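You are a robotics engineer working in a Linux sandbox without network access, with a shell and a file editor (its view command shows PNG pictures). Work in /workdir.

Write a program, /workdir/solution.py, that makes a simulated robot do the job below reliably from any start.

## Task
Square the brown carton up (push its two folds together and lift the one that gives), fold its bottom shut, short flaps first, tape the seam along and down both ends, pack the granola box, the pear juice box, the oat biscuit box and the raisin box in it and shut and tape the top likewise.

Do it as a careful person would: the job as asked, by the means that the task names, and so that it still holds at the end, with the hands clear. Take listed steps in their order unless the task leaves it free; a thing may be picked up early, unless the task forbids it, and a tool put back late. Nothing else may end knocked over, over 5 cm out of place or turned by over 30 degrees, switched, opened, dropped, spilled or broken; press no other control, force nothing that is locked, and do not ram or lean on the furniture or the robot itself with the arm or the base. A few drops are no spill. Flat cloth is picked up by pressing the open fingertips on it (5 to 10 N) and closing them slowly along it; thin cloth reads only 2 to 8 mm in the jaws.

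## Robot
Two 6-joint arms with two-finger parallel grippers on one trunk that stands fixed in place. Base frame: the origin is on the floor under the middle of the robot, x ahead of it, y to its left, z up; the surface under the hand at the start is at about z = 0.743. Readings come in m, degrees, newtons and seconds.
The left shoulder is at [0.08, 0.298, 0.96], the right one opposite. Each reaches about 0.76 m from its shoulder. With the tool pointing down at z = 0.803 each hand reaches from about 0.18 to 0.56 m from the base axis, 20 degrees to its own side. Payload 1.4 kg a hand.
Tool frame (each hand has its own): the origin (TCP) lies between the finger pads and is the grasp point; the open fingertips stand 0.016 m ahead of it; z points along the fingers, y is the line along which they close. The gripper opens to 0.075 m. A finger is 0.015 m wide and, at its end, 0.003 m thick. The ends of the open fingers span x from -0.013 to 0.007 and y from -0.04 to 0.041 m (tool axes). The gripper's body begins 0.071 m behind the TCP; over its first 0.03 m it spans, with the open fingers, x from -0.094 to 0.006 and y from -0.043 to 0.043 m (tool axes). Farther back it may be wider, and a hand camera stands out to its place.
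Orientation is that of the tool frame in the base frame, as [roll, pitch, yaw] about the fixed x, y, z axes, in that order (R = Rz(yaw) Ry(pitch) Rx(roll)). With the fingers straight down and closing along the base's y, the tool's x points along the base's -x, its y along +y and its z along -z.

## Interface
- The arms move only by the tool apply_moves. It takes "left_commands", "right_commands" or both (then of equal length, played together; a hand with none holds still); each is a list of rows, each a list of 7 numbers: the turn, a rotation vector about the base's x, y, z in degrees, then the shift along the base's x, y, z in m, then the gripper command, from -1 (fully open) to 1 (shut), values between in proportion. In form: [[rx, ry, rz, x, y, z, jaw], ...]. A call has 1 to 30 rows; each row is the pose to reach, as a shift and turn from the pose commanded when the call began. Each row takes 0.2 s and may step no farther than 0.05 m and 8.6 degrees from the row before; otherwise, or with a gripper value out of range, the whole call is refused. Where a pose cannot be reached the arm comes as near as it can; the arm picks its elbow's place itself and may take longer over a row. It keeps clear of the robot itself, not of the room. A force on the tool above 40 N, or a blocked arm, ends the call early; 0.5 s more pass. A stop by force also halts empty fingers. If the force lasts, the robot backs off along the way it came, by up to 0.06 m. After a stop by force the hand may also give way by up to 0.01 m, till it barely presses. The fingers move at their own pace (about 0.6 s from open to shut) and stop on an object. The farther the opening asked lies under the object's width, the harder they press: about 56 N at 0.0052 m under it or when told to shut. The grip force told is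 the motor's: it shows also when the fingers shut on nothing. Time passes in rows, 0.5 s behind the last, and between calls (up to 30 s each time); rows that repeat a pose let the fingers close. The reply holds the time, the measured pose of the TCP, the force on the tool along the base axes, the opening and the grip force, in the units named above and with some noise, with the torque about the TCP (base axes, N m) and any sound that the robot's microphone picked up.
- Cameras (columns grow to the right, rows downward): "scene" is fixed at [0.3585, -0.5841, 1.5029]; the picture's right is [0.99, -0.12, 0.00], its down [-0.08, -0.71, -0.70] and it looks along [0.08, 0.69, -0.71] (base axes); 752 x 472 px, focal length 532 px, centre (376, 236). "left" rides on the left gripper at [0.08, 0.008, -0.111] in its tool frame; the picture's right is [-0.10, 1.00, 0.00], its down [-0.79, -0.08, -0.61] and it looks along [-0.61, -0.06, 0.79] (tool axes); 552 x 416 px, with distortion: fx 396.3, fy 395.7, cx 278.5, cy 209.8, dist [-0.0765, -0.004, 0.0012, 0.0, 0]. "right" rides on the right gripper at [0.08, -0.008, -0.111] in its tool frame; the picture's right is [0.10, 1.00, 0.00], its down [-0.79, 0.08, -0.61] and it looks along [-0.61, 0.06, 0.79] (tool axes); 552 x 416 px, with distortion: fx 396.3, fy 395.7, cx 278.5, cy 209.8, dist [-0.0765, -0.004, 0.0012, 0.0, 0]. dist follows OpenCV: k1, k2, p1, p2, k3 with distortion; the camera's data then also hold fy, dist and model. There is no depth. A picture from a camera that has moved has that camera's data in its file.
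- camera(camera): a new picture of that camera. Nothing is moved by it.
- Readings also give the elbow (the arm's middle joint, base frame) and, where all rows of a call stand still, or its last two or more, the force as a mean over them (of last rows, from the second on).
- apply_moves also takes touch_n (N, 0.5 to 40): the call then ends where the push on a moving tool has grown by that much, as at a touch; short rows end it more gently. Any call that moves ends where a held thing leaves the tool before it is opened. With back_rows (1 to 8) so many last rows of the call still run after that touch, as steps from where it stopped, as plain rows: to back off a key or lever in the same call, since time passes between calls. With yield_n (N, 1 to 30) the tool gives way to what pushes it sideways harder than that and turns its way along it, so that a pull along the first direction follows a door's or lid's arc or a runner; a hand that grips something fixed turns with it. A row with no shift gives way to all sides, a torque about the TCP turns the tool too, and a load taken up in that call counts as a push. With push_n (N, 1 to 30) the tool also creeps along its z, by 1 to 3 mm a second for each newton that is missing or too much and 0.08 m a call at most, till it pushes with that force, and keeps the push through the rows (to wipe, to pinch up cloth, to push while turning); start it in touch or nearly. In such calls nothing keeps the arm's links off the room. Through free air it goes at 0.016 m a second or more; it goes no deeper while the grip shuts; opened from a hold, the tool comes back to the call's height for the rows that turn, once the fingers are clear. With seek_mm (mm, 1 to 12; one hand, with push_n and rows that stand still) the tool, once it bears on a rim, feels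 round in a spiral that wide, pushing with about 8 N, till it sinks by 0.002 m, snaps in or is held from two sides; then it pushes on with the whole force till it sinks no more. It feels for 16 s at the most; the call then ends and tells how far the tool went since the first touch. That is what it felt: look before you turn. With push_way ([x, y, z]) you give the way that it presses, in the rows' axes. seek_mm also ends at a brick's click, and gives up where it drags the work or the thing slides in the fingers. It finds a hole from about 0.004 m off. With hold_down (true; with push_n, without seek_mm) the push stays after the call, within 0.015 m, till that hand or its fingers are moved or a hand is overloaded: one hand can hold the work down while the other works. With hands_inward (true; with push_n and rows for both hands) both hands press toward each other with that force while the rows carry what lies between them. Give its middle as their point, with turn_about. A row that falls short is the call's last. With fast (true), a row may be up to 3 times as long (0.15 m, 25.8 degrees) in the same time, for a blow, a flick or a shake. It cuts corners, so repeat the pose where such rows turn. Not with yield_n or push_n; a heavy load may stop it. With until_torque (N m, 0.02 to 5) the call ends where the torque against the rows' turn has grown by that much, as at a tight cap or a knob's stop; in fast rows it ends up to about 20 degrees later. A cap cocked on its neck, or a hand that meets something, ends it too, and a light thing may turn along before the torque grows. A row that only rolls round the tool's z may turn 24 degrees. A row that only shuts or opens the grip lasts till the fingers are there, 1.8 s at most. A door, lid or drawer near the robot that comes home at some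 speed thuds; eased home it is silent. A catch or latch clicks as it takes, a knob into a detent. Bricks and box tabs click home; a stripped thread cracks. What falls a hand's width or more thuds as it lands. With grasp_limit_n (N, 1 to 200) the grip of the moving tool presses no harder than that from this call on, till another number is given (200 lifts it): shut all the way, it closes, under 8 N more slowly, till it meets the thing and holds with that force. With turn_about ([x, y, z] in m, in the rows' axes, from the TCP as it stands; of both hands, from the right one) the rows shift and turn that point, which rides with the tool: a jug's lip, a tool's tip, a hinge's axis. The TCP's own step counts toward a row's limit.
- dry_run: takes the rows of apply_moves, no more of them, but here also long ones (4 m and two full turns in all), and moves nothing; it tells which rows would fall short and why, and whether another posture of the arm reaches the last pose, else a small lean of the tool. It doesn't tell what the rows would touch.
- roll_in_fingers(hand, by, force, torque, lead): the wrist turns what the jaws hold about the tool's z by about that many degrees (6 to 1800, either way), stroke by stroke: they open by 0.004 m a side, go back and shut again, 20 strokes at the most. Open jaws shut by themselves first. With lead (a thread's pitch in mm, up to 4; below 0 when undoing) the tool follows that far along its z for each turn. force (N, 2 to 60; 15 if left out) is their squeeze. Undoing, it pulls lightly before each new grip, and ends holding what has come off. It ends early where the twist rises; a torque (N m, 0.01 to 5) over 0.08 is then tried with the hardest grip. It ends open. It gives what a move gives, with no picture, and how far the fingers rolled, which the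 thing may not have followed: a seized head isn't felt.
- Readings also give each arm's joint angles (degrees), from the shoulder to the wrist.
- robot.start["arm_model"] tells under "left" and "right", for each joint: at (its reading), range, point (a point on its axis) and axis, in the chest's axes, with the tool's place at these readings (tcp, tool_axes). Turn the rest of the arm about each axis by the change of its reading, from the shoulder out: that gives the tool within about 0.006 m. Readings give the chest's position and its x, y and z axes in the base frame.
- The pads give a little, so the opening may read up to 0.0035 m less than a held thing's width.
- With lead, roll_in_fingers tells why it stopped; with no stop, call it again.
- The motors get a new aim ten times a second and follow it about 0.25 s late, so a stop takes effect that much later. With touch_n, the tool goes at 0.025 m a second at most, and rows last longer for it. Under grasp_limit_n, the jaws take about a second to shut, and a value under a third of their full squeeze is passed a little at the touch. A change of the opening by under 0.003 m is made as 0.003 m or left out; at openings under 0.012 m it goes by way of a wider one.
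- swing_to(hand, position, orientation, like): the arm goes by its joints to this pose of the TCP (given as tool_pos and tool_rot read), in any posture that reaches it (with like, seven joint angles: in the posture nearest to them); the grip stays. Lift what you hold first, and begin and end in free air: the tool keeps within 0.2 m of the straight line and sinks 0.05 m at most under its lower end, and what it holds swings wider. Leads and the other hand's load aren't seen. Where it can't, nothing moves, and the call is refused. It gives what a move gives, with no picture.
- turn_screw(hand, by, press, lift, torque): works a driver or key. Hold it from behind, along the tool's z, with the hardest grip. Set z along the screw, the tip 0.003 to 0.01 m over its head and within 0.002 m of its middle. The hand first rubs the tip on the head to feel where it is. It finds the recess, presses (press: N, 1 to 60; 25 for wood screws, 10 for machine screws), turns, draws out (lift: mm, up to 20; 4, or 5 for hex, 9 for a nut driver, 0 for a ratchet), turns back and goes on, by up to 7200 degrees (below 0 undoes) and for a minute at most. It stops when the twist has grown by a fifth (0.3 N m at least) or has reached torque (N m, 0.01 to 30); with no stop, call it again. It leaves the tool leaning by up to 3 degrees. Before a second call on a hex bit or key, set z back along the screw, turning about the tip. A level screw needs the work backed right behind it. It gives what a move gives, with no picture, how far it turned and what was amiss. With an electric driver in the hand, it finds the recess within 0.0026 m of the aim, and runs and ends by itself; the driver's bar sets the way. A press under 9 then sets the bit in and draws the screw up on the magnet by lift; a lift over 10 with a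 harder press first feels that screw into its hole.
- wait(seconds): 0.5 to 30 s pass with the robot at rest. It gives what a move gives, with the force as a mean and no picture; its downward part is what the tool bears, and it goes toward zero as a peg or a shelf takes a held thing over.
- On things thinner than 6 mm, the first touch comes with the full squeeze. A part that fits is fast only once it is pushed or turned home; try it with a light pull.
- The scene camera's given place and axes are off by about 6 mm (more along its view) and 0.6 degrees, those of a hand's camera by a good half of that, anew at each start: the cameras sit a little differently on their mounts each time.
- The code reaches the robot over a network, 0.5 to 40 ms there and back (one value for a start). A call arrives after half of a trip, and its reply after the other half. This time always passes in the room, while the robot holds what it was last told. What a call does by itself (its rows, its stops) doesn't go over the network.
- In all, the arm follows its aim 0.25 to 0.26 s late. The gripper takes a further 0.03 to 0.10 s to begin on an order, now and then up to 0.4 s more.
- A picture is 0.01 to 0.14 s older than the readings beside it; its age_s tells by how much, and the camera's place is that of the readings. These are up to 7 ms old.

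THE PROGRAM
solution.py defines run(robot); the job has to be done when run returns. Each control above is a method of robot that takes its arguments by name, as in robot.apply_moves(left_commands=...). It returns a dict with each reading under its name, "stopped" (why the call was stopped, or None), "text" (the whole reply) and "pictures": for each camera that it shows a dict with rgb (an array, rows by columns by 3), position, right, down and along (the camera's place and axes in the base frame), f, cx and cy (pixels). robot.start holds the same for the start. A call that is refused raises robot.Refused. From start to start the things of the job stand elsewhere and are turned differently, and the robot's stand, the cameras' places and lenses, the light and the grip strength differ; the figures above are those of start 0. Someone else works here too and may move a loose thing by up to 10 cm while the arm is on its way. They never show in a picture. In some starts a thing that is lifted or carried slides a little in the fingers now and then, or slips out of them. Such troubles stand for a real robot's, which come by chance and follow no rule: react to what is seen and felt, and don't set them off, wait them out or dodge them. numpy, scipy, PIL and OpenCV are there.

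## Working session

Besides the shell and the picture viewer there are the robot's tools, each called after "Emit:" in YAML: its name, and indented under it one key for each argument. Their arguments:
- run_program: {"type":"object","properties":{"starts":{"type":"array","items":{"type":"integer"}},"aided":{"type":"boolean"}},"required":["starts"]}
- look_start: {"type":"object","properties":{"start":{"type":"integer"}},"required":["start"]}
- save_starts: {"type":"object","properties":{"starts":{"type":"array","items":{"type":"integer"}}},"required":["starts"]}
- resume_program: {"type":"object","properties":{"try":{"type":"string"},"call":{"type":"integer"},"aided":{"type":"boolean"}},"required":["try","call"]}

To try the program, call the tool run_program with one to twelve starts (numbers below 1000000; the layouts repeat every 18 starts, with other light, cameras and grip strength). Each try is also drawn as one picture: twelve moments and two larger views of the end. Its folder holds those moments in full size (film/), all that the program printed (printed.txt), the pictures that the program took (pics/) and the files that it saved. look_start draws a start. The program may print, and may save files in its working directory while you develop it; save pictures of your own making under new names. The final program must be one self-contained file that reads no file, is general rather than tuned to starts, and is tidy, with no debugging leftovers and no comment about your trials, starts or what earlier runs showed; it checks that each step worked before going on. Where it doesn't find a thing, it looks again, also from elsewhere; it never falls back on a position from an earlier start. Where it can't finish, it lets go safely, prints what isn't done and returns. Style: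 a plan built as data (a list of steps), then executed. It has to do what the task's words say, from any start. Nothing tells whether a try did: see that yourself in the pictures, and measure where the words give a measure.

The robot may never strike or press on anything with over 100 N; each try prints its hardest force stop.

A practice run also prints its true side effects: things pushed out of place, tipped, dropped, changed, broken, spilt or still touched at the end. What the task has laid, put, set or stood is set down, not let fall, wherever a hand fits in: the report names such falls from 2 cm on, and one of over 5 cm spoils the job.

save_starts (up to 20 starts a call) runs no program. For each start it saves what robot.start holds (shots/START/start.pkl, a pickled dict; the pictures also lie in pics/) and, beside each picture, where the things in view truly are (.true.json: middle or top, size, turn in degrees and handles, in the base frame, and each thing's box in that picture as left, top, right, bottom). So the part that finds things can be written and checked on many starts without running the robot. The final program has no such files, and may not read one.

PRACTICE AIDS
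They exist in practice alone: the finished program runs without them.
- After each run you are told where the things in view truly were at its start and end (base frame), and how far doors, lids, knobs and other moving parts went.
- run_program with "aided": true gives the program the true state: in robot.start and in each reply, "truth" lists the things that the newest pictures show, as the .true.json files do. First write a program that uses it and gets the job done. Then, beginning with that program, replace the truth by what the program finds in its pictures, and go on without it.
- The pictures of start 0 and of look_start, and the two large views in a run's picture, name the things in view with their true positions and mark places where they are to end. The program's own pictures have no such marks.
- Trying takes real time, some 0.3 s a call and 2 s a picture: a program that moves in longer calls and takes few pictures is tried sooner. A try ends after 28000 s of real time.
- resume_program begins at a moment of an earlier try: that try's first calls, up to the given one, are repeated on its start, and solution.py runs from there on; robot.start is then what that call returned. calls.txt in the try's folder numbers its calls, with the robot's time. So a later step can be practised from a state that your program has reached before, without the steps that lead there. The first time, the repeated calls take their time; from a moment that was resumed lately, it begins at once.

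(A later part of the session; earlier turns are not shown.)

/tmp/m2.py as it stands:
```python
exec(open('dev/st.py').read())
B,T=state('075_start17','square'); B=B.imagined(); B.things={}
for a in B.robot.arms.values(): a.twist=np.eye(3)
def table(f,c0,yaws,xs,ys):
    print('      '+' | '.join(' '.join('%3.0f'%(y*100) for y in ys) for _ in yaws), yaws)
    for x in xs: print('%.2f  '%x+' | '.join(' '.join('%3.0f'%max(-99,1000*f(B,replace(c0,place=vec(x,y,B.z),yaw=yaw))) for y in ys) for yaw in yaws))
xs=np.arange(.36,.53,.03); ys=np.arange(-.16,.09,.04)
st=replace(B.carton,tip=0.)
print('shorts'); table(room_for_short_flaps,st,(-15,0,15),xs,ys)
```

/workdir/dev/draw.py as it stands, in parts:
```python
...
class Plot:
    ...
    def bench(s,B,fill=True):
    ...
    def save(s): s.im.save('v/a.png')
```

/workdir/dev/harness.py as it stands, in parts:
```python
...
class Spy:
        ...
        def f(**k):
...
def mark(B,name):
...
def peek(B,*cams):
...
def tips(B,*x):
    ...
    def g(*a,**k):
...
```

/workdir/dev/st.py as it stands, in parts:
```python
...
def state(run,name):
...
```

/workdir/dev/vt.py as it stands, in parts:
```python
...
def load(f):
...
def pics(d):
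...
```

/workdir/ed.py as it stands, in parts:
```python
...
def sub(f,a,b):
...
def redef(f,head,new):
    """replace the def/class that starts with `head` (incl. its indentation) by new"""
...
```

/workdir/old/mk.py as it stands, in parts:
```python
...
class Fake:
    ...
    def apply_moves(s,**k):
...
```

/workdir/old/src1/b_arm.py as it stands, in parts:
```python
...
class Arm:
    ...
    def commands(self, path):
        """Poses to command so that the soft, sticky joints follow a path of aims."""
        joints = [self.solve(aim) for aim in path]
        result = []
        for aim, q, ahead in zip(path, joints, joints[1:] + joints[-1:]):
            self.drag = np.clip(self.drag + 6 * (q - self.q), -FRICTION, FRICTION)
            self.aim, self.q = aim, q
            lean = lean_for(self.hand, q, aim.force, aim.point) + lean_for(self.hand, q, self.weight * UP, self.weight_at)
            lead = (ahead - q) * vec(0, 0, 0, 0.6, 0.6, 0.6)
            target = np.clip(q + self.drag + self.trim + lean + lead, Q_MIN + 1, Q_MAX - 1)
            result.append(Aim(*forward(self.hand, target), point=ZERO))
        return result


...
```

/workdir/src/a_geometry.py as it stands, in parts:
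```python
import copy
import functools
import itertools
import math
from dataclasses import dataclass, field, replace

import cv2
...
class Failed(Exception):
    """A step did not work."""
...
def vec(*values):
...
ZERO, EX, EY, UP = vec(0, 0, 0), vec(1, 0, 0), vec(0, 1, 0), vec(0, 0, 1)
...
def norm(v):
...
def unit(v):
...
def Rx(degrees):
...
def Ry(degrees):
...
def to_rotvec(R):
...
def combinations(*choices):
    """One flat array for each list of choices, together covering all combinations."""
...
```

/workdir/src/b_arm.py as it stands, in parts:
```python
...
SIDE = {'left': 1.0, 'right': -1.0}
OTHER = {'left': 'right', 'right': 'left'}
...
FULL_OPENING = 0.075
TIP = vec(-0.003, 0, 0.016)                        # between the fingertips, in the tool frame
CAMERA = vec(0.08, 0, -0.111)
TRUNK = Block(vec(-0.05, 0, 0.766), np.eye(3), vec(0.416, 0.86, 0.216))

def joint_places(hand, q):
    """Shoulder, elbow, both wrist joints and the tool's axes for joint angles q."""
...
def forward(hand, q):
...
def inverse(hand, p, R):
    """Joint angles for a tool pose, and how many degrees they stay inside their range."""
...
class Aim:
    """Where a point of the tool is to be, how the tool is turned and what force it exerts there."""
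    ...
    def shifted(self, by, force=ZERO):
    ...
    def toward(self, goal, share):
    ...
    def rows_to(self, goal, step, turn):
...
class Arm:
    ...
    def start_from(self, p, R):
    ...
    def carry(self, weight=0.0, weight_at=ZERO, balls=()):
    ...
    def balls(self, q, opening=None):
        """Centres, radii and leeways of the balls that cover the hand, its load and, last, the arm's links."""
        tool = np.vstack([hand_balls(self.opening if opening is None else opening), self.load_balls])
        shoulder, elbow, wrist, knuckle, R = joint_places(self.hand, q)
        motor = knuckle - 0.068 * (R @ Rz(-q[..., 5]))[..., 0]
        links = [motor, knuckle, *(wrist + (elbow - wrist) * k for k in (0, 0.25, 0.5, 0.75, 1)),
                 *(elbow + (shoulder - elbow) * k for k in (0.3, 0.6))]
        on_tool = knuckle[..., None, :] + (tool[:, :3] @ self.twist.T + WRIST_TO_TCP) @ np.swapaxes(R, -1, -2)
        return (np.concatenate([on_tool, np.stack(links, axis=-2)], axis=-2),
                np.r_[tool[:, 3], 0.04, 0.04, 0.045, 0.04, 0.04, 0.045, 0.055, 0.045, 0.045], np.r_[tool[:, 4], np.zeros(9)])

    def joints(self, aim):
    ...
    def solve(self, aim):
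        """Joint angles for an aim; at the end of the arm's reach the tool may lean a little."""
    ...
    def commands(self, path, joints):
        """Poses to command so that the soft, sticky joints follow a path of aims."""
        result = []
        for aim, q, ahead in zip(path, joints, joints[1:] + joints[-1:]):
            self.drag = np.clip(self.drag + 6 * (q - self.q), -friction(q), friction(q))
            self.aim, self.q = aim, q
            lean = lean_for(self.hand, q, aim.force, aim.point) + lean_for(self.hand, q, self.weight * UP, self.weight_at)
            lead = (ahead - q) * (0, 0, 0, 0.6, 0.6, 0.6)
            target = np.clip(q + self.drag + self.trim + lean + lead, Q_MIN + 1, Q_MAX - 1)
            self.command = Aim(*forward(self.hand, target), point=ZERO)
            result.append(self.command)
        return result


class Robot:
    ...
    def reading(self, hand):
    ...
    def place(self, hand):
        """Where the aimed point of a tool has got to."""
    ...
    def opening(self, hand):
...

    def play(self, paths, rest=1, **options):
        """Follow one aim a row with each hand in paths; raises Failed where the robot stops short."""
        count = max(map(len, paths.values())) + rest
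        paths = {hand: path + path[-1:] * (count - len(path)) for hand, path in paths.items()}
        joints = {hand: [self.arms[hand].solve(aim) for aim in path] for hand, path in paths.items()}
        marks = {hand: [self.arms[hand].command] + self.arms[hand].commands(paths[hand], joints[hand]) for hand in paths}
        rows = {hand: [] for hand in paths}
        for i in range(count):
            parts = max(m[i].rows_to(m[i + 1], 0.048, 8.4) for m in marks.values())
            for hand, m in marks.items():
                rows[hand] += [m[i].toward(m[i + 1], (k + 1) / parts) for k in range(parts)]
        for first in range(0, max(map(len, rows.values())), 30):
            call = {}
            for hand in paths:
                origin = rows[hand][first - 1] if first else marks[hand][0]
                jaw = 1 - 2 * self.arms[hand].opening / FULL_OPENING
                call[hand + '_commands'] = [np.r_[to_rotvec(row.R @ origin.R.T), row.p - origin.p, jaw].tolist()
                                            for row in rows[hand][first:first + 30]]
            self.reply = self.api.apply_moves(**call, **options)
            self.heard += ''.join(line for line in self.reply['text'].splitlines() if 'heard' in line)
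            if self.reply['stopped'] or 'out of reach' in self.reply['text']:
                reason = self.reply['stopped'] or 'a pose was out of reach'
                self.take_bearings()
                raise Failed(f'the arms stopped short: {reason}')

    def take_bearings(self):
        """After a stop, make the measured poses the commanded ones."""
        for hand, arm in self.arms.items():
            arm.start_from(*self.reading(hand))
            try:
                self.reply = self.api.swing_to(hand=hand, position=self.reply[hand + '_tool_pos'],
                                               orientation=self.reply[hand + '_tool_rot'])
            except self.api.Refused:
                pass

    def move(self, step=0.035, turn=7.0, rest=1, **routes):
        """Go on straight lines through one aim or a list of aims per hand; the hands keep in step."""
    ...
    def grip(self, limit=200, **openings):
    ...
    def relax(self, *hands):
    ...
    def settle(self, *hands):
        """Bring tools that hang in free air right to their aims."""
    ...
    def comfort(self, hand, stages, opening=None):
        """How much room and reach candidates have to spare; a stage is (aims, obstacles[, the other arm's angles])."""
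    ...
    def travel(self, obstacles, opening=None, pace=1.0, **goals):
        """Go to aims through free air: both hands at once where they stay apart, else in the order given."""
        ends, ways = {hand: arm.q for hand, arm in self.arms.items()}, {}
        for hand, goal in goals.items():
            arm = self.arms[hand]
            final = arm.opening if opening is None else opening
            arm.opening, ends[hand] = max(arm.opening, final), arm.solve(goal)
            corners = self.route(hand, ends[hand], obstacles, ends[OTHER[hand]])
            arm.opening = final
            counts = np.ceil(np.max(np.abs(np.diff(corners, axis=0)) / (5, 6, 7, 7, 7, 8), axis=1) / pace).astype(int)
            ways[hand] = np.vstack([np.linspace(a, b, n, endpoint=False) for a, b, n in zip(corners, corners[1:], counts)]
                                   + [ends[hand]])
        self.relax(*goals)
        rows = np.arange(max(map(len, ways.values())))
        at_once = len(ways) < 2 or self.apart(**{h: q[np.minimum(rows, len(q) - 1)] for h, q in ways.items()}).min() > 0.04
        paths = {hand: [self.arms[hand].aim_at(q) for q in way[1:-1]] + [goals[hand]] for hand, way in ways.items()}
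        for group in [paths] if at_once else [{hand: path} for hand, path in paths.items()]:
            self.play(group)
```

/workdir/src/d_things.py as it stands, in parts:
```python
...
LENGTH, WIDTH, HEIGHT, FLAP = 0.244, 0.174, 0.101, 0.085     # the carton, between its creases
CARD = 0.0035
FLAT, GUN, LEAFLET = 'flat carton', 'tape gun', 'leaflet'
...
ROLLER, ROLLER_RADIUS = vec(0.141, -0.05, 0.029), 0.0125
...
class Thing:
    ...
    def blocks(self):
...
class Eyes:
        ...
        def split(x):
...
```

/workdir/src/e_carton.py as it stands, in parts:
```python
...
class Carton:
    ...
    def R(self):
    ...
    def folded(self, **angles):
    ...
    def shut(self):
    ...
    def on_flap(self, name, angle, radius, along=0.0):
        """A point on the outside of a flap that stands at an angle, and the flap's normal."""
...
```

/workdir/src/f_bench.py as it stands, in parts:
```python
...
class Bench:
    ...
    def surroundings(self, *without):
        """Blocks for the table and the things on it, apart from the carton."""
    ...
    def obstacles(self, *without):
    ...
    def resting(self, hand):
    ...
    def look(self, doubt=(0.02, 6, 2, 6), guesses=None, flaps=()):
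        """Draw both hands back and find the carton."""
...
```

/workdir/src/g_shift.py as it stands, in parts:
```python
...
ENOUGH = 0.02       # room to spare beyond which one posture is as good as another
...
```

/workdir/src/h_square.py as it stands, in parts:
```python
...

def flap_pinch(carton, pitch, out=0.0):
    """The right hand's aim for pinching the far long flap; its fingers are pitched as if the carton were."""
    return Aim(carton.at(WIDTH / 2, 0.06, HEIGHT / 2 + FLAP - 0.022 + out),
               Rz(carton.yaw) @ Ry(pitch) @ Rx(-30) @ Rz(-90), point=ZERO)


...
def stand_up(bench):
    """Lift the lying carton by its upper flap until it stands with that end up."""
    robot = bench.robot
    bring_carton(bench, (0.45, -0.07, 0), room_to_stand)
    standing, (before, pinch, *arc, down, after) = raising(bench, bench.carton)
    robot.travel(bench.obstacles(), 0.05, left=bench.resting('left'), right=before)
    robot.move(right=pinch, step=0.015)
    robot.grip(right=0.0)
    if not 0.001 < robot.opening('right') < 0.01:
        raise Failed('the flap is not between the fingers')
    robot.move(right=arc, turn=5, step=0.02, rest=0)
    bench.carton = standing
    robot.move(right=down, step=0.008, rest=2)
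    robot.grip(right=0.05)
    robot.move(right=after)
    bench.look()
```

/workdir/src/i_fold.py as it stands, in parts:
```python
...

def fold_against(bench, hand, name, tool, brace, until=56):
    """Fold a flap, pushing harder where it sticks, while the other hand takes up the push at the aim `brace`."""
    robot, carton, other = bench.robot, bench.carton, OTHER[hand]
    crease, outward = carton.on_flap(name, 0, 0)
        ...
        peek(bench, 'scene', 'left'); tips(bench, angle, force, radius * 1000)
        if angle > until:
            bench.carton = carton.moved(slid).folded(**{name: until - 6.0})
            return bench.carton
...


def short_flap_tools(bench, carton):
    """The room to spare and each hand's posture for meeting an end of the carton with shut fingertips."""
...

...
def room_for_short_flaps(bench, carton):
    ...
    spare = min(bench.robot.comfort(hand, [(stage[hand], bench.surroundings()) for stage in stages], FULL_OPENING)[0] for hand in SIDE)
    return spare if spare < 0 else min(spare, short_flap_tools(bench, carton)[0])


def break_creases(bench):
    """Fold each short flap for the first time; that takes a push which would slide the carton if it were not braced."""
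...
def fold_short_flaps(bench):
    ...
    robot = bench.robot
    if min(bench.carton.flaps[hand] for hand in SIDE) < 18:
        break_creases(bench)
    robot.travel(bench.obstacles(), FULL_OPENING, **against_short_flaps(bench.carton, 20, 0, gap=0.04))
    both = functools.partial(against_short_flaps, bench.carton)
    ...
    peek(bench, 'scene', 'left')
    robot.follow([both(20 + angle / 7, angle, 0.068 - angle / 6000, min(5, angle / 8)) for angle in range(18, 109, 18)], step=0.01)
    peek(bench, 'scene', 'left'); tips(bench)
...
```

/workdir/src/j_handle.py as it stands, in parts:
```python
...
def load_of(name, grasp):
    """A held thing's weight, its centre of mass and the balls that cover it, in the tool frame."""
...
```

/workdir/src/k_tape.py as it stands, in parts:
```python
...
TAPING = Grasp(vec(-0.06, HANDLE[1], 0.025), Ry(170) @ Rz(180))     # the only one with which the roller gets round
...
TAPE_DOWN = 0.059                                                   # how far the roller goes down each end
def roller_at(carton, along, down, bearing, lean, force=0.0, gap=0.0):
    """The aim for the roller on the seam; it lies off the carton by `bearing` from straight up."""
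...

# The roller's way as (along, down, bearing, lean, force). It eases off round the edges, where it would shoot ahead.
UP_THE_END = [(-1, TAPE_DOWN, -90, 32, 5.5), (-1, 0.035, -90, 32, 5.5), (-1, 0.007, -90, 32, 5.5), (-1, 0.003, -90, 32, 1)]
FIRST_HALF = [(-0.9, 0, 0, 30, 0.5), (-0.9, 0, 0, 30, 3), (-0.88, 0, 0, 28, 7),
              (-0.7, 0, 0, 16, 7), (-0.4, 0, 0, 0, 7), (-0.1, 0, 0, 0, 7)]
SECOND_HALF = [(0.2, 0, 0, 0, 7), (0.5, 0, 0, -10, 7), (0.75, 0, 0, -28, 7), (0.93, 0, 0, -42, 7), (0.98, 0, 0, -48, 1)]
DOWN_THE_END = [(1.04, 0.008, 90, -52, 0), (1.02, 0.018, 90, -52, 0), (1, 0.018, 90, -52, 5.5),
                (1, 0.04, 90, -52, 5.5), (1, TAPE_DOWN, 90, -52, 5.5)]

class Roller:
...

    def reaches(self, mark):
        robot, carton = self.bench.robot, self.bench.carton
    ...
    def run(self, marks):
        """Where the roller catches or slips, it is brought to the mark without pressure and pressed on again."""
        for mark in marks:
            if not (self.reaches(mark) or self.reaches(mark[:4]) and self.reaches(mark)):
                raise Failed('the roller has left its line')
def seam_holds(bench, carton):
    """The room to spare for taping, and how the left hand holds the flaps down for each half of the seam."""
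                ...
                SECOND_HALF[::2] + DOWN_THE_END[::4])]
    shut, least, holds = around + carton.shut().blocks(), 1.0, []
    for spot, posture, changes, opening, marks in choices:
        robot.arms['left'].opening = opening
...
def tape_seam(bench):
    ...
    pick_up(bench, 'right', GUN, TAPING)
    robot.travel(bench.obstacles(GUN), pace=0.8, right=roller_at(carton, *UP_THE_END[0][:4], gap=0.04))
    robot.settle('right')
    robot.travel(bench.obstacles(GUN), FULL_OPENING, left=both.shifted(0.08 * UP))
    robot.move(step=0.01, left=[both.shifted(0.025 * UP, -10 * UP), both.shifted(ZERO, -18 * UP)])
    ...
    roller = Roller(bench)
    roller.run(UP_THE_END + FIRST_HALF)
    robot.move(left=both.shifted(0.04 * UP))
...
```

View /workdir/v/a.png

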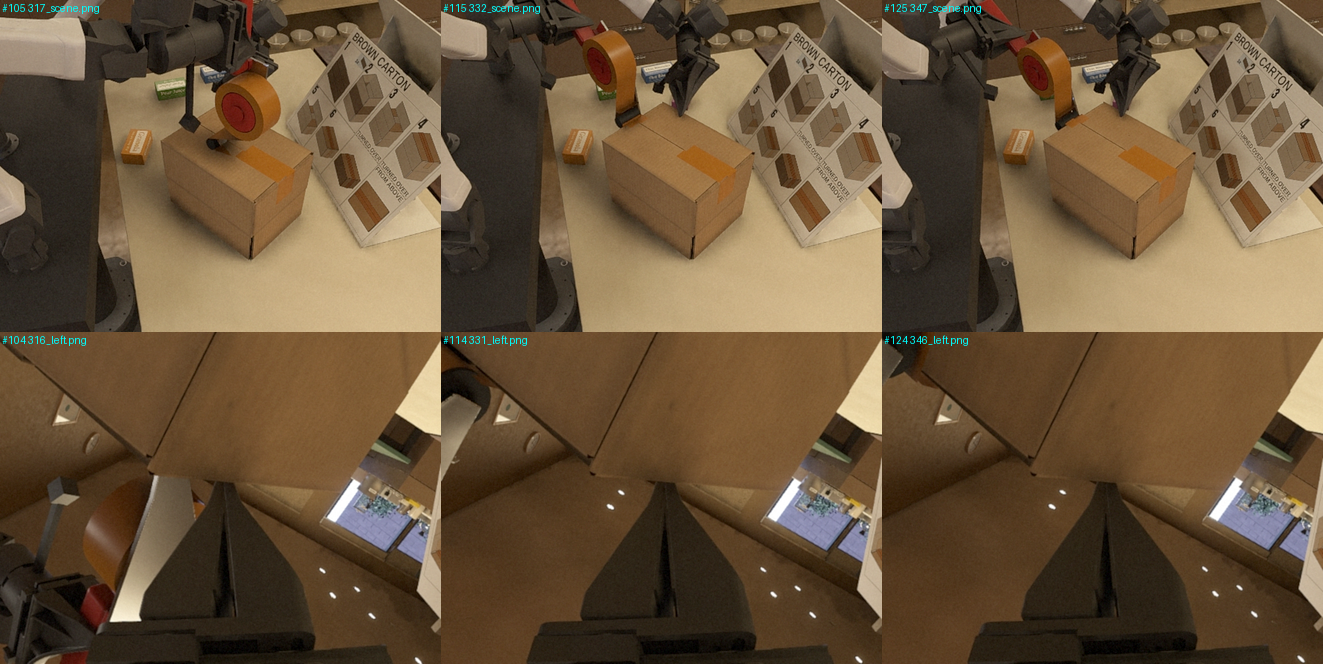

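```bash
cd /workdir && grep -n 'ROLL\|HANDLE\|BLADE' src/d_things.py | cut -c1-220; python3 - <<'EOF'
from PIL import Image
import glob
P='runs/079_start17/pics/'
F=sorted(glob.glob(P+'*png'),key=lambda f:int(f.split('/')[-1].split('_')[0]))
import pickle; pics=pickle.load(open('runs/079_start17/pics.pkl','rb'))[0]; F=F[len(F)-len(pics):]
M=Image.new('RGB',(1500,500))
for k,i in enumerate((125,245)):
    M.paste(Image.open(F[i-1]).convert('RGB').crop((255,90,385,240)).resize((433,500),Image.LANCZOS).point(lambda x:255*(x/255)**.7),(k*433,0))
M.paste(Image.open(F[79]).convert('RGB').resize((634,478),Image.LANCZOS).point(lambda x:255*(x/255)**.7),(866,0))
M.save('v/a.png'); print(F[79],F[244])
EOF
```

```text
12:HANDLE, HANDLE_SIZE = vec(-0.09, -0.0185, 0.029), vec(0.125, 0.022, 0.026)
13:ROLL, ROLL_RADIUS, HUB_RADIUS = vec(0.032, 0.0075, 0.029), 0.055, 0.037
14:ROLLER, ROLLER_RADIUS = vec(0.141, -0.05, 0.029), 0.0125
57:            return [Block(self.at(HANDLE), R, HANDLE_SIZE), Block(self.at(ROLL), R, vec(0.1, 0.1, 0.058)),
58:                    Block(self.at(ROLLER + vec(-0.025, 0.015, 0)), R, vec(0.075, 0.055, 0.058))]
71:            rims = [rim(self.at(ROLL + 0.025 * UP), radius) for radius in (ROLL_RADIUS, HUB_RADIUS)]
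79:            return (np.all(np.abs(local - HANDLE[:2]) < HANDLE_SIZE[:2] / 2 + 0.005 + margin, axis=-1)
80:                    | (np.linalg.norm(local - ROLL[:2], axis=-1) < HUB_RADIUS + margin))
runs/079_start17/pics/268_right.png runs/079_start17/pics/596_scene.png
```

View /workdir/v/a.png

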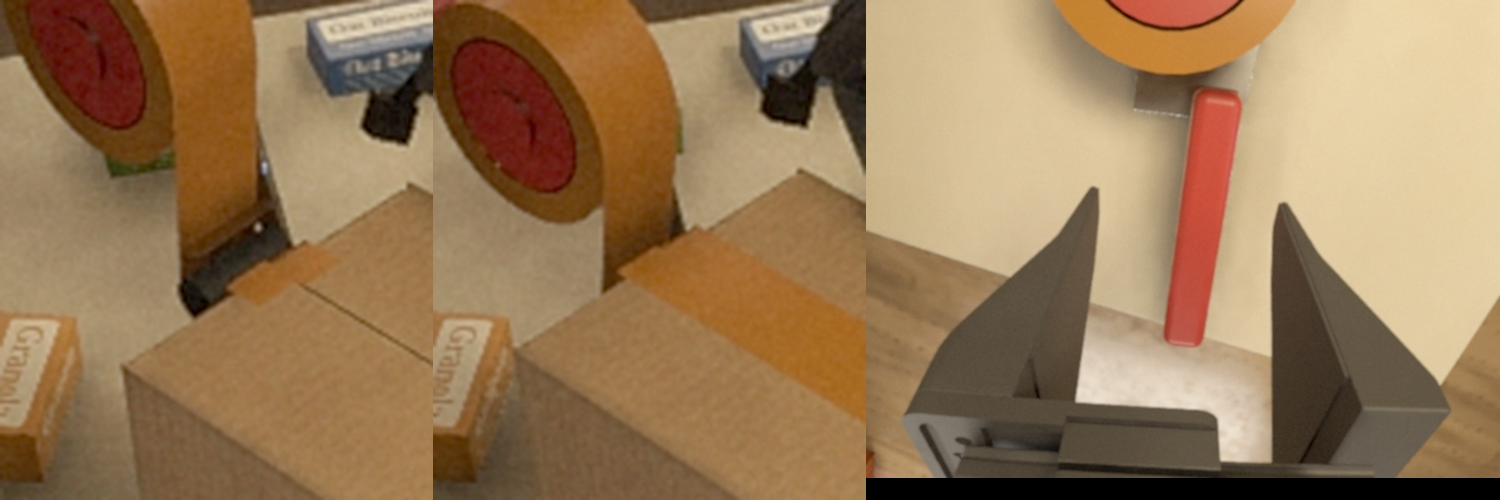

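```bash
cd /workdir
grep -n ' 389.4\| 908.3\| 1524.1' runs/079_start17/calls.txt | cut -c1-200; cat > /tmp/m4.py <<'EOF'
exec(open('dev/st.py').read())
B,T=state('079_start17','longs'); c=B.carton
sp,(both,edge)=seam_holds(B,c); r=B.robot; r.arms['right'].carry(*load_of(GUN,TAPING)); r.arms['right'].opening=0; r.arms['left'].opening=0
ql=r.arms['left'].joints(edge)[0]; print(sp,ql, (c.R.T@edge.R).round(2))
for m in SECOND_HALF+DOWN_THE_END:
    qr=r.arms['right'].joints(roller_at(c,*m))[0]
    (a,ar,_),(b,br,_)=r.arms['left'].balls(ql),r.arms['right'].balls(qr)
    D=norm(a[:,None]-b)-br-ar[:,None]; i,j=np.unravel_index(D.argmin(),D.shape); F=D[-7:-2]; k,l=np.unravel_index(F.argmin(),F.shape)
    print(m,qr.round(),'%.3f'%D.min(),i-len(a),j-len(b),'forearm %.3f'%F.min(),k,l-len(b))
EOF
python3 /tmp/m4.py; python3 pv.py 079_17 3 0.8 519 537 539
```

```text
301:301 389.4 s apply_moves
302:302 389.4 s camera
303:303 389.4 s camera
672:672 908.3 s apply_moves
1163:1163 1524.1 s apply_moves
0.015206346995912058 [-23.86   47.079  75.763  13.02   66.783   8.52 ] [[-0.23  0.7  -0.67]
 [ 0.58 -0.45 -0.67]
 [-0.78 -0.55 -0.31]]
(0.2, 0, 0, 0, 7) [ 10. -14. 120.  -7. -28.  -5.] 0.047 -17 -12 forearm 0.186 0 -13
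(0.5, 0, 0, -10, 7) [ 28. -21. 124.  -5. -10. -13.] 0.037 -17 -12 forearm 0.143 0 -13
(0.75, 0, 0, -28, 7) [ 53. -20. 127. -10.  18. -27.] 0.046 -17 -12 forearm 0.102 0 -13
(0.93, 0, 0, -42, 7) [ 69. -11. 128. -20.  35. -39.] 0.057 -15 -12 forearm 0.060 3 -11
(0.98, 0, 0, -48, 1) [ 74.  -6. 129. -25.  40. -45.] 0.040 -4 -11 forearm 0.040 3 -11
(1.04, 0.008, 90, -52, 0) [ 78.   1. 130. -33.  46. -48.] 0.025 -3 -11 forearm 0.025 4 -11
(1.02, 0.018, 90, -52, 0) [ 78.   2. 131. -36.  45. -48.] 0.031 -3 -11 forearm 0.031 4 -11
(1, 0.018, 90, -52, 5.5) [ 78.   2. 132. -36.  45. -48.] 0.032 -3 -11 forearm 0.032 4 -11
(1, 0.04, 90, -52, 5.5) [ 78.   5. 134. -42.  45. -48.] 0.041 -4 -11 forearm 0.041 3 -11
(1, 0.059, 90, -52, 5.5) [ 78.   8. 136. -47.  45. -48.] 0.050 -4 -11 forearm 0.050 3 -11
```

View /workdir/v/a.png

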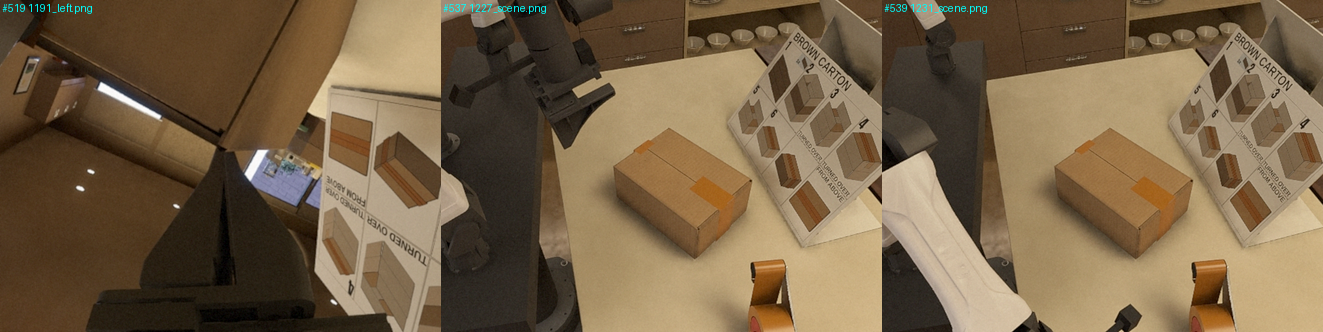

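```bash
cd /workdir && cat >> /tmp/m4.py <<'EOF'
import json
P='runs/079_start17/pics/'
F=sorted(glob.glob(P+'*png'),key=lambda f:int(f.split('/')[-1].split('_')[0]))
pics=pickle.load(open('runs/079_start17/pics.pkl','rb'))[0]; F=F[len(F)-len(pics):]
A=np.array([[-0.10, -0.79, -0.61], [1.0, -0.08, -0.06], [0.0, -0.61, 0.79]])
for i in (104,114,116,118,124,519):
    j=json.load(open(F[i-1][:-3]+'json')); Rc=np.array([j['right'],j['down'],j['along']]).T; R=Rotation.from_matrix(Rc@np.linalg.inv(A)).as_matrix(); p=vec(*j['position'])-R@vec(.08,.008,-.111)
    q=inverse('left',p,R)[0]; g=pics[i][2]['red tape gun']; h=vec(*g['handles'][0]); end=h+unit(h-vec(*g['centre']))*.0625
    sh,el,wr,kn,_=joint_places('left',q); seg=lambda a,b:norm(np.linspace(a,b,30)-end).min()
    print(i,q.round(),'tip',((p+R@TIP-c.centre)@c.R*1000).round(),'handle end',end,'elbow',el,'wrist',wr,'%.3f %.3f'%(seg(sh,el),seg(el,wr)))
EOF
python3 /tmp/m4.py | tail -6; python3 - <<'EOF'
from PIL import Image
import glob
print(sorted(glob.glob('runs/079_start17/film/*')))
EOF
```

```text
104 [-24.  47.  76.  11.  69.   7.] tip [69. 51. 60.] handle end [ 0.447 -0.143  1.228] elbow [0.255 0.215 1.141] wrist [0.473 0.12  1.057] 0.416 0.315
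114 [-24.  47.  77.  11.  69.   7.] tip [70. 51. 60.] handle end [0.243 0.127 1.128] elbow [0.255 0.215 1.141] wrist [0.473 0.12  1.056] 0.090 0.086
116 [-24.  47.  77.  11.  69.   7.] tip [70. 51. 61.] handle end [0.23  0.138 1.114] elbow [0.255 0.215 1.141] wrist [0.473 0.12  1.056] 0.085 0.084
118 [-24.  47.  77.  11.  69.   7.] tip [70. 51. 61.] handle end [0.227 0.137 1.107] elbow [0.255 0.215 1.141] wrist [0.473 0.12  1.056] 0.088 0.088
124 [-24.  47.  77.  10.  69.   7.] tip [70. 51. 60.] handle end [0.215 0.138 1.092] elbow [0.255 0.215 1.141] wrist [0.473 0.12  1.056] 0.093 0.099
519 [-25.  49.  90. -10.  53.  -3.] tip [ 84.  45. -25.] handle end [0.244 0.154 1.011] elbow [0.259 0.208 1.133] wrist [0.446 0.122 0.988] 0.113 0.110
['runs/079_start17/film/00_153s.png', 'runs/079_start17/film/01_1133s.png', 'runs/079_start17/film/02_1255s.png', 'runs/079_start17/film/03_1369s.png', 'runs/079_start17/film/04_1394s.png', 'runs/079_start17/film/05_1471s.png', 'runs/079_start17/film/06_1484s.png', 'runs/079_start17/film/07_1500s.png', 'runs/079_start17/film/08_1506s.png', 'runs/079_start17/film/09_1510s.png', 'runs/079_start17/film/10_1567s.png', 'runs/079_start17/film/11_1598s.png']
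```

View /workdir/runs/079_start17/film.png

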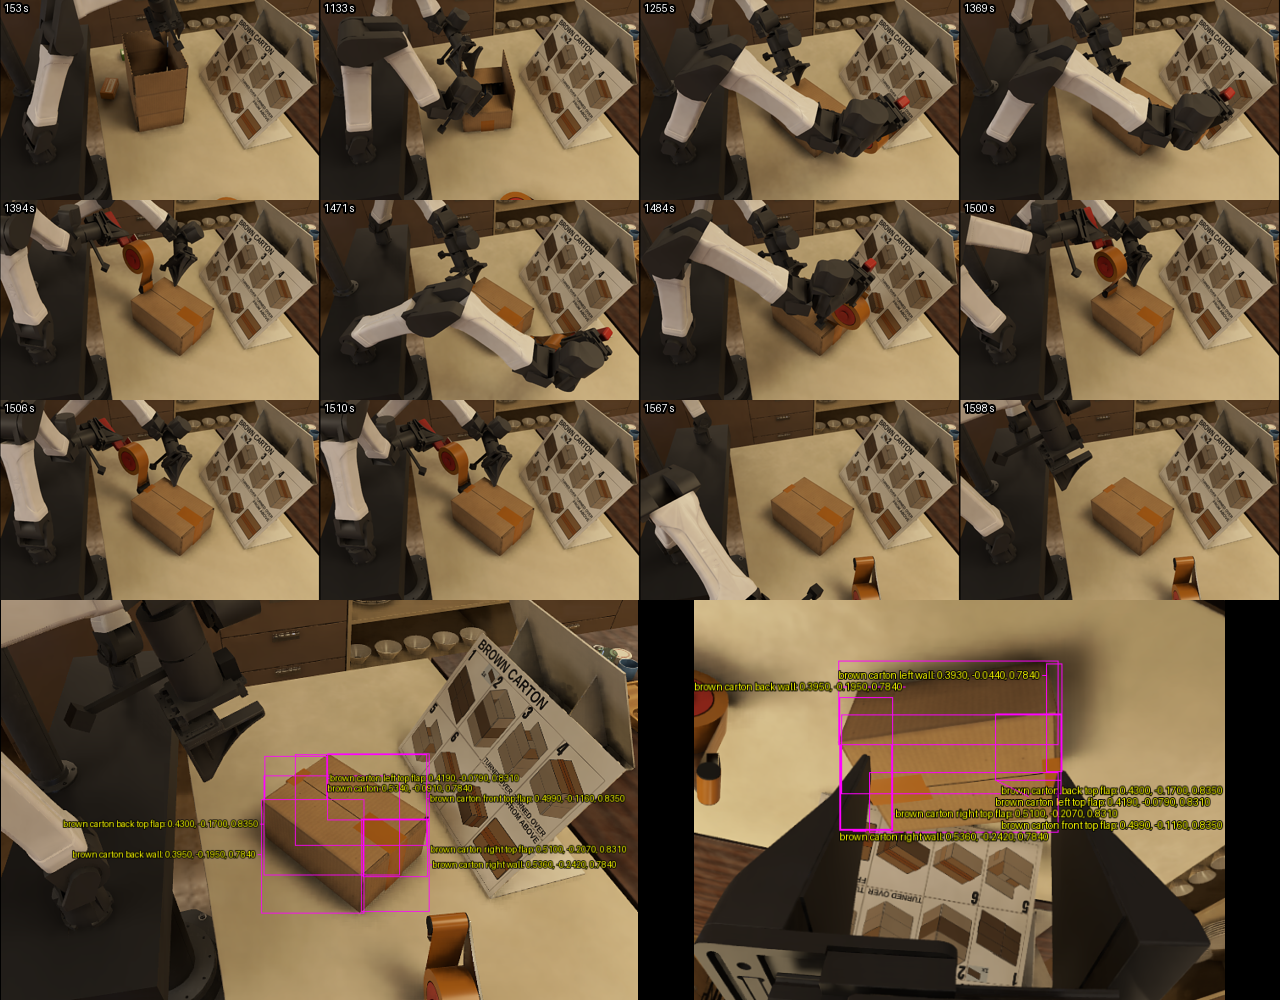

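```bash
cd /workdir
cat > /tmp/e1.py <<'EOF'
exec(open('ed.py').read())
sub('a','import math\n','import math\nimport re\n')
sub('b','0.04, 0.045, 0.055, 0.045, 0.045]','0.04, 0.052, 0.07, 0.045, 0.045]')
sub('b','vec(0.416, 0.86, 0.216)','vec(0.422, 0.866, 0.222)')
redef('b','    def play','''    def play(self, paths, rest=1, **options):
        """Follow one aim a row with each hand in paths."""
        count = max(map(len, paths.values())) + rest
        paths = {hand: path + path[-1:] * (count - len(path)) for hand, path in paths.items()}
        joints = {hand: [self.arms[hand].solve(aim) for aim in path] for hand, path in paths.items()}
        marks = {hand: [self.arms[hand].command] + self.arms[hand].commands(paths[hand], joints[hand]) for hand in paths}
        rows = {hand: [] for hand in paths}
        for i in range(count):
            parts = max(m[i].rows_to(m[i + 1], 0.048, 8.4) for m in marks.values())
            for hand, m in marks.items():
                rows[hand] += [m[i].toward(m[i + 1], (k + 1) / parts) for k in range(parts)]
        for first in range(0, max(map(len, rows.values())), 30):
            self.send({hand: rows[hand][first:first + 30] for hand in rows}, options)

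    def send(self, rows, options):
        """One call to the robot; raises Failed where it stops, or falls short by more than a little."""
        call = {}
        for hand, poses in rows.items():
            arm = self.arms[hand]
            call[hand + '_commands'] = [[*to_rotvec(pose.R @ arm.command.R.T), *(pose.p - arm.command.p), 1 - 2 * arm.opening / FULL_OPENING]
                                        for pose in poses]
        self.reply = self.api.apply_moves(**call, **options)
        text = self.reply['text']
        self.heard += ''.join(line for line in text.splitlines() if 'heard' in line)
        if self.reply['stopped'] or any(float(length) > 0.012 for length in re.findall(r'short by ([\\d.]+) m', text)):
            for hand, arm in self.arms.items():
                arm.start_from(*self.stay(hand))
            raise Failed(f'the arms stopped short: {self.reply["stopped"] or "a pose was out of reach"}')
        for hand, poses in rows.items():
            self.arms[hand].command = Aim(*self.stay(hand), point=ZERO) if f'{hand} hand out of reach' in text else poses[-1]
''')
sub('b','''        text = self.reply['text']
''','''        text, stopped = self.reply['text'], self.reply['stopped']
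''')
sub('b',"if self.reply['stopped'] or any(","if stopped or any(")
sub('b','{self.reply["stopped"] or','{stopped or')
redef('b','    def take_bearings','''    def stay(self, hand):
        """Make a hand's measured pose the commanded one, and give it."""
        pose = self.reading(hand)
        with contextlib.suppress(self.api.Refused):
            self.reply = self.api.swing_to(hand=hand, position=self.reply[hand + '_tool_pos'], orientation=self.reply[hand + '_tool_rot'])
        return pose
''')
sub('a','import copy\n','import contextlib\nimport copy\n')
sub('b','''            self.command = Aim(*forward(self.hand, target), point=ZERO)
            result.append(self.command)
''','''            result.append(Aim(*forward(self.hand, target), point=ZERO))
''')
sub('b',"[[*to_rotvec(pose.R @ arm.command.R.T), *(pose.p - arm.command.p), 1 - 2 * arm.opening / FULL_OPENING]\n","[np.r_[to_rotvec(pose.R @ origin.R.T), pose.p - origin.p, jaw].tolist()")
sub('b',"jaw].tolist()                                        for pose","jaw].tolist() for pose")
sub('b',"""            arm = self.arms[hand]
            call[""","""            origin, jaw = self.arms[hand].command, 1 - 2 * self.arms[hand].opening / FULL_OPENING
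            call[""")
# pinch pre-crease
redef('i','def short_flap_tools','''def crease_pinch(bench, carton, name):
    """The room to spare, the hand, and its aims for bending a short flap by a pinch: before, at each angle, and after."""
    lean, along = combinations(range(0, 61, 10), (-0.03, -0.01, 0.01, 0.03))
    options = []
    for hand in SIDE:
        tests = []
        for angle, radius in ((0, 0.115), (0, 0.07), (15, 0.07), (30, 0.07), (45, 0.07), (60, 0.07), (30, 0.115)):
            spot, normal = carton.on_flap(name, angle, radius)
            aims = Aim(spot - CARD / 2 * normal + along[:, None] * carton.R[:, 0],
                       carton.R @ Rx(SIDE[name] * angle) @ Ry(180 - lean), point=ZERO)
            tests.append((aims, bench.surroundings() + carton.folded(**{name: 90.0}).blocks()))
        spare = bench.robot.comfort(hand, tests, 0.03)
        merit = np.minimum(spare, ENOUGH) - np.abs(along) / 20 - lean / 30000
        options.append((merit.max(), spare[merit.argmax()], hand, [aims[merit.argmax()] for aims, _ in tests]))
    return max(options, key=lambda option: option[0])[1:]
''')
sub('i','min(spare, short_flap_tools(bench, carton)[0])','min(spare, *(crease_pinch(bench, carton, name)[0] for name in SIDE))')
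redef('i','def break_creases','''def break_crease(bench, name):
    """Bend a short flap for the first time. It is pinched, as the push that this takes would shear the carton."""
    robot = bench.robot
    _, hand, (before, *arc, after) = crease_pinch(bench, replace(bench.carton, skew=0.0), name)
    pinch_flap(bench, hand, before, arc[0])
    robot.move(step=0.01, turn=5, rest=10, **{hand: arc[1:]})
    peek(bench, 'scene', hand); tips(bench)
    bench.carton = bench.carton.folded(**{name: 30.0})
    robot.move(rest=0, **{hand: arc[3:1:-1]})
    robot.grip(**{hand: 0.04})
    robot.move(**{hand: after})
    bench.look((0.015, 5, 4, 8), flaps=[name])
    if bench.carton.flaps[name] < 18:
        raise Failed(f'the {name} flap does not bend')
''')
sub('i','''    if min(bench.carton.flaps[hand] for hand in SIDE) < 18:
        break_creases(bench)
''','''    for name in SIDE:
        if bench.carton.flaps[name] < 18:
            break_crease(bench, name)
''')
sub('i',"0.068 - angle / 6000, min(5, angle / 8))","0.068 - angle / 6000, min(5, angle / 7 - 2.5))")
sub('h','''    robot.travel(bench.obstacles(), 0.05, left=bench.resting('left'), right=before)
    robot.move(right=pinch, step=0.015)
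    robot.grip(right=0.0)
    if not 0.001 < robot.opening('right') < 0.01:
        raise Failed('the flap is not between the fingers')
''','''    pinch_flap(bench, 'right', before, pinch)
''')
sub('h','def flap_pinch(','''def pinch_flap(bench, hand, before, pinch):
    robot = bench.robot
    robot.travel(bench.obstacles(), 0.05, **{OTHER[hand]: bench.resting(OTHER[hand]), hand: before})
    robot.settle(hand)
    robot.move(step=0.015, **{hand: pinch})
    robot.grip(**{hand: 0.0})
    if not 0.001 < robot.opening(hand) < 0.01:
        robot.grip(**{hand: 0.05})
        raise Failed('the flap is not between the fingers')


def flap_pinch(''')
sub('h',"    robot.move(right=arc, turn=5","    robot.relax('right')\n    robot.move(right=arc, turn=5")
s=open('src/h_square.py').read().replace('flap_pinch(','on_far_flap('); open('src/h_square.py','w').write(s)
sub('i',"brace, until=56):","brace):"); sub('i','angle > until','angle > 56'); sub('i','until - 6.0','50.0')
# taping
sub('k',"FIRST_HALF = [(-0.9, 0, 0, 30, 0.5),","FIRST_HALF = [(-0.9, 0, 0, 30, 0, 0.004),")
sub('k','''[(1.04, 0.008, 90, -52, 0), (1.02, 0.018, 90, -52, 0), (1, 0.018, 90, -52, 5.5),
                (1, 0.04, 90, -52, 5.5), (1, TAPE_DOWN, 90, -52, 5.5)]''','''[(1, 0.002, 90, -52, 0, 0.01), (1, 0.02, 90, -52, 0, 0.01), (1, 0.02, 90, -52, 5.5), (1, 0.04, 90, -52, 5.5),
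                (1, TAPE_DOWN, 90, -52, 5.5), (1, 0.035, 90, -52, 5.5), (1, 0.008, 90, -52, 5.5)]''')
sub('k','(along, down, bearing, lean, force).','(along, down, bearing, lean, force, gap).')
sub('k','self.reaches(mark[:4]) and','self.reaches((*mark[:4], 0, 0.018)) and')
sub('k','''    def reaches(self''','''    def feel_sideways(self):
        """Find how far to one side the gun hangs in the jaws, by leaning its plate against the near wall."""
        robot, wall, inward = self.bench.robot, beside_the_wall(self.bench.carton), self.bench.carton.R[:, 0]
        for depth in np.arange(-0.015, 0.06, 0.008):
            robot.move(step=0.007, right=wall.shifted(depth * inward))
            reached = (robot.place('right') - wall.p) @ inward
            print('      probe %.0f %.0f' % (depth * 1000, reached * 1000))
            if depth - reached > 0.01:
                self.felt = reached * inward
                peek(self.bench, 'left', 'scene')
                robot.move(step=0.012, right=wall.shifted(-0.03 * inward))
                return
        raise Failed('the tape gun hangs askew')

    def reaches(self''')
sub('k','''# The roller's way as''','''def beside_the_wall(carton, gap=0.0):
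    """The aim that brings the gun's plate up to the near wall."""
    return roller_at(carton, -0.45, 0.04, 0, 10).shifted(-((WIDTH + CARD) / 2 + ROLLER[2] + gap) * carton.R[:, 0])


# The roller's way as''')
sub('k','''    robot.travel(bench.obstacles(GUN), pace=0.8, right=roller_at(carton, *UP_THE_END[0][:4], gap=0.04))
    robot.settle('right')
''','''    robot.travel(bench.obstacles(GUN), pace=0.8, right=beside_the_wall(carton, 0.03))
    robot.settle('right')
''')
sub('k','''    roller.run(UP_THE_END + FIRST''','''    roller.feel_sideways()
    robot.travel(bench.obstacles(GUN), pace=0.8, right=roller_at(carton, *UP_THE_END[0][:4], gap=0.04).shifted(roller.felt))
    robot.settle('right')
    roller.run(UP_THE_END + FIRST''')
sub('k','''    shut, least, holds = around + carton.shut().blocks(), 1.0, []
''','''    shut, holds = around + carton.shut().blocks(), []
    least = robot.comfort('right', [(beside_the_wall(carton, 0.03), around)])[0]
''')
EOF
python3 /tmp/e1.py; UNTIL=flip python3 mk.py p 075_start17 stand; cat >> /tmp/m2.py <<'EOF'
print('shorts top'); table(room_for_short_flaps,replace(st,based=True),(-15,0,15),xs,ys)
ys=np.arange(-.27,-.02,.04)
print('tape'); table(room_to_close,st,(28,38,48,58),xs,ys)
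print('tape top'); table(room_to_close,replace(st,based=True),(28,38,48,58),xs,ys)
for n in SIDE: s,h,A=crease_pinch(B,replace(st,place=vec(.41,-.04,B.z)),n); print(n,s,h,A[1].p,A[1].R[:,2])
EOF
python3 /tmp/m2.py
```

```text
runs/075_start17 ['82']
fold the short bottom flaps: there is no place on the table for this work
fold the short bottom flaps: there is no place on the table for this work
fold the short bottom flaps: there is no place on the table for this work
fold the short bottom flaps: there is no place on the table for this work
fold the short bottom flaps: there is no place on the table for this work
GAVE UP (Failed) at shorts
== mark end 187.9 cpu 75

shorts
      -16 -12  -8  -4   0   4   8 | -16 -12  -8  -4   0   4   8 | -16 -12  -8  -4   0   4   8 (-15, 0, 15)
0.36   -3 -10 -10 -10 -10  -1  -1 | -10  -1  -1  -1  -2  -0  -1 | -38 -20  -1  -1 -11 -11 -11
0.39   -1  -1  -2  -2  -1  -1  -1 |  -1  -1  -1  -1  -2  -1  -1 | -37 -18  -1  -1  -1  -1  -1
0.42   -1  -1  -2  -1  -2  -1  -2 |  -1  -1  -1  -1  -2  -2  -1 | -38 -17  -2  -1  -1  -1  -2
0.45   -1  -1  -2  -2  -2  -1  -1 |  -1  -1  -1  -1  -2  -2  -2 | -41 -19  -1  -1  -1  -1  -2
0.48   -1  -1  -2  -2  -2  -2  -2 |  -1  -1  -1  -1  -2  -2  -2 | -48 -23  -2  -1  -1  -1  -2
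0.51   -1  -1  -2  -2  -2  -2  -4 |  -1  -1  -1  -1  -2  -2  -2 | -69 -32  -4  -1  -1  -2  -2
shorts top
      -16 -12  -8  -4   0   4   8 | -16 -12  -8  -4   0   4   8 | -16 -12  -8  -4   0   4   8 (-15, 0, 15)
0.36  -39 -10  -6  -8  -4 -39 -39 |  -1  -1  -1  -1  -0  -1  -1 | -40 -40 -40 -40  -4  -8  -6
0.39   -9  -9  -9  -9  -9  -9  -9 |  -1  -1  -1  -1  -1  -1  -1 | -10 -10 -10 -10 -10 -10 -10
0.42   -1  -1  -1  -1  -1  -1  -1 |  -1  -1  -1  -1  -1  -1  -1 |  -3  -1  -1  -1  -1  -1  -1
0.45   -1  -1  -1  -2  -1  -1  -1 |  -1  -1  -1  -1  -1  -1  -1 |  -6  -1  -1  -1  -1  -1  -1
0.48   -1  -1  -2  -2  -1  -1  -1 |  -1  -1  -1  -1  -1  -2  -1 | -11  -1  -1  -1  -1  -1  -2
0.51   -1  -1  -2  -2  -2  -1  -1 |  -1  -2  -1  -1  -2  -2  -1 | -21  -1  -1  -1  -2  -1  -2
tape
      -27 -23 -19 -15 -11  -7  -3 | -27 -23 -19 -15 -11  -7  -3 | -27 -23 -19 -15 -11  -7  -3 | -27 -23 -19 -15 -11  -7  -3 (28, 38, 48, 58)
0.36  -40  -6  -1  -1  -3  -0  -1 | -66 -38  12  17  19   5  -2 | -92 -68 -32  16  21  21  19 | -99 -97 -70 -27  16  21  21
0.39   -0   1  -1  -1  -3  -0  -0 | -39   9  13  13   9  -0  -6 | -82 -48   5  18  21  21  18 | -99 -94 -57   1  18  21  21
0.42   -0  -2  -0  -3  -3  -3  -5 |   2  10  13  13   5  -0  -5 | -68 -19  16  21  21  18  14 | -99 -91 -40 -12  10  21  21
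0.45   -0  -4  -3  -3  -5  -3  -4 |  -1   4  10   3  -2  -3  -3 | -65 -29 -12  17  17  17   7 | -99 -99 -64 -39 -22 -12 -12
0.48  -12  -3  -3  -2  -3  -3  -3 | -23  -0  -0  -2  -2  -3  -3 | -87 -55 -30 -12   6  12   1 | -99 -99 -93 -70 -54 -43 -37
0.51   -1  -3  -1  -3  -6  -3  -3 | -49 -22  -8  -3  -2  -3  -3 | -99 -83 -60 -41 -26 -16 -12 | -99 -99 -99 -99 -87 -76 -71
tape top
      -27 -23 -19 -15 -11  -7  -3 | -27 -23 -19 -15 -11  -7  -3 | -27 -23 -19 -15 -11  -7  -3 | -27 -23 -19 -15 -11  -7  -3 (28, 38, 48, 58)
0.36  -16 -16 -16 -16 -16 -16 -16 | -30 -16 -16 -16 -16 -16 -16 | -56 -32 -16 -16 -16 -16 -16 | -82 -61 -34 -18 -18 -18 -18
0.39  -14 -14 -14 -14 -14 -14 -14 | -16 -16 -16 -16 -16 -16 -16 | -46 -16 -16 -16 -16 -16 -16 | -82 -56 -20 -16 -16 -16 -16
0.42   -0  -1   0  -3  -3  -1  -0 |  -8  -8  -8  -8  -8  -8  -8 | -30 -16 -16 -16 -16 -16 -16 | -96 -49 -12 -16 -16 -16 -16
0.45   -0  -0  -2  -3  -5  -1  -1 |   2  10  13  13  13   6  -0 | -32  -2   7   7   7   7   7 | -99 -68 -32 -12   1   1   1
0.48   -2  -1  -1  -0  -3  -3  -1 |  -0  -0  10  10   3  -3  -3 | -56 -24   1  13  15  14  13 | -99 -94 -62 -40 -24 -14 -12
0.51   -3  -3  -2  -3  -3  -3  -5 | -19  -0  -0  -2  -2  -3  -3 | -82 -53 -30 -12   3  13  13 | -99 -99 -93 -73 -59 -49 -43
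left -0.0012655999865014284 right [0.417 0.082 0.983] [ 0.866  0.02  -0.5  ]
right -0.0005016440842665892 right [ 0.443 -0.161  0.983] [ 0.643  0.015 -0.766]
```

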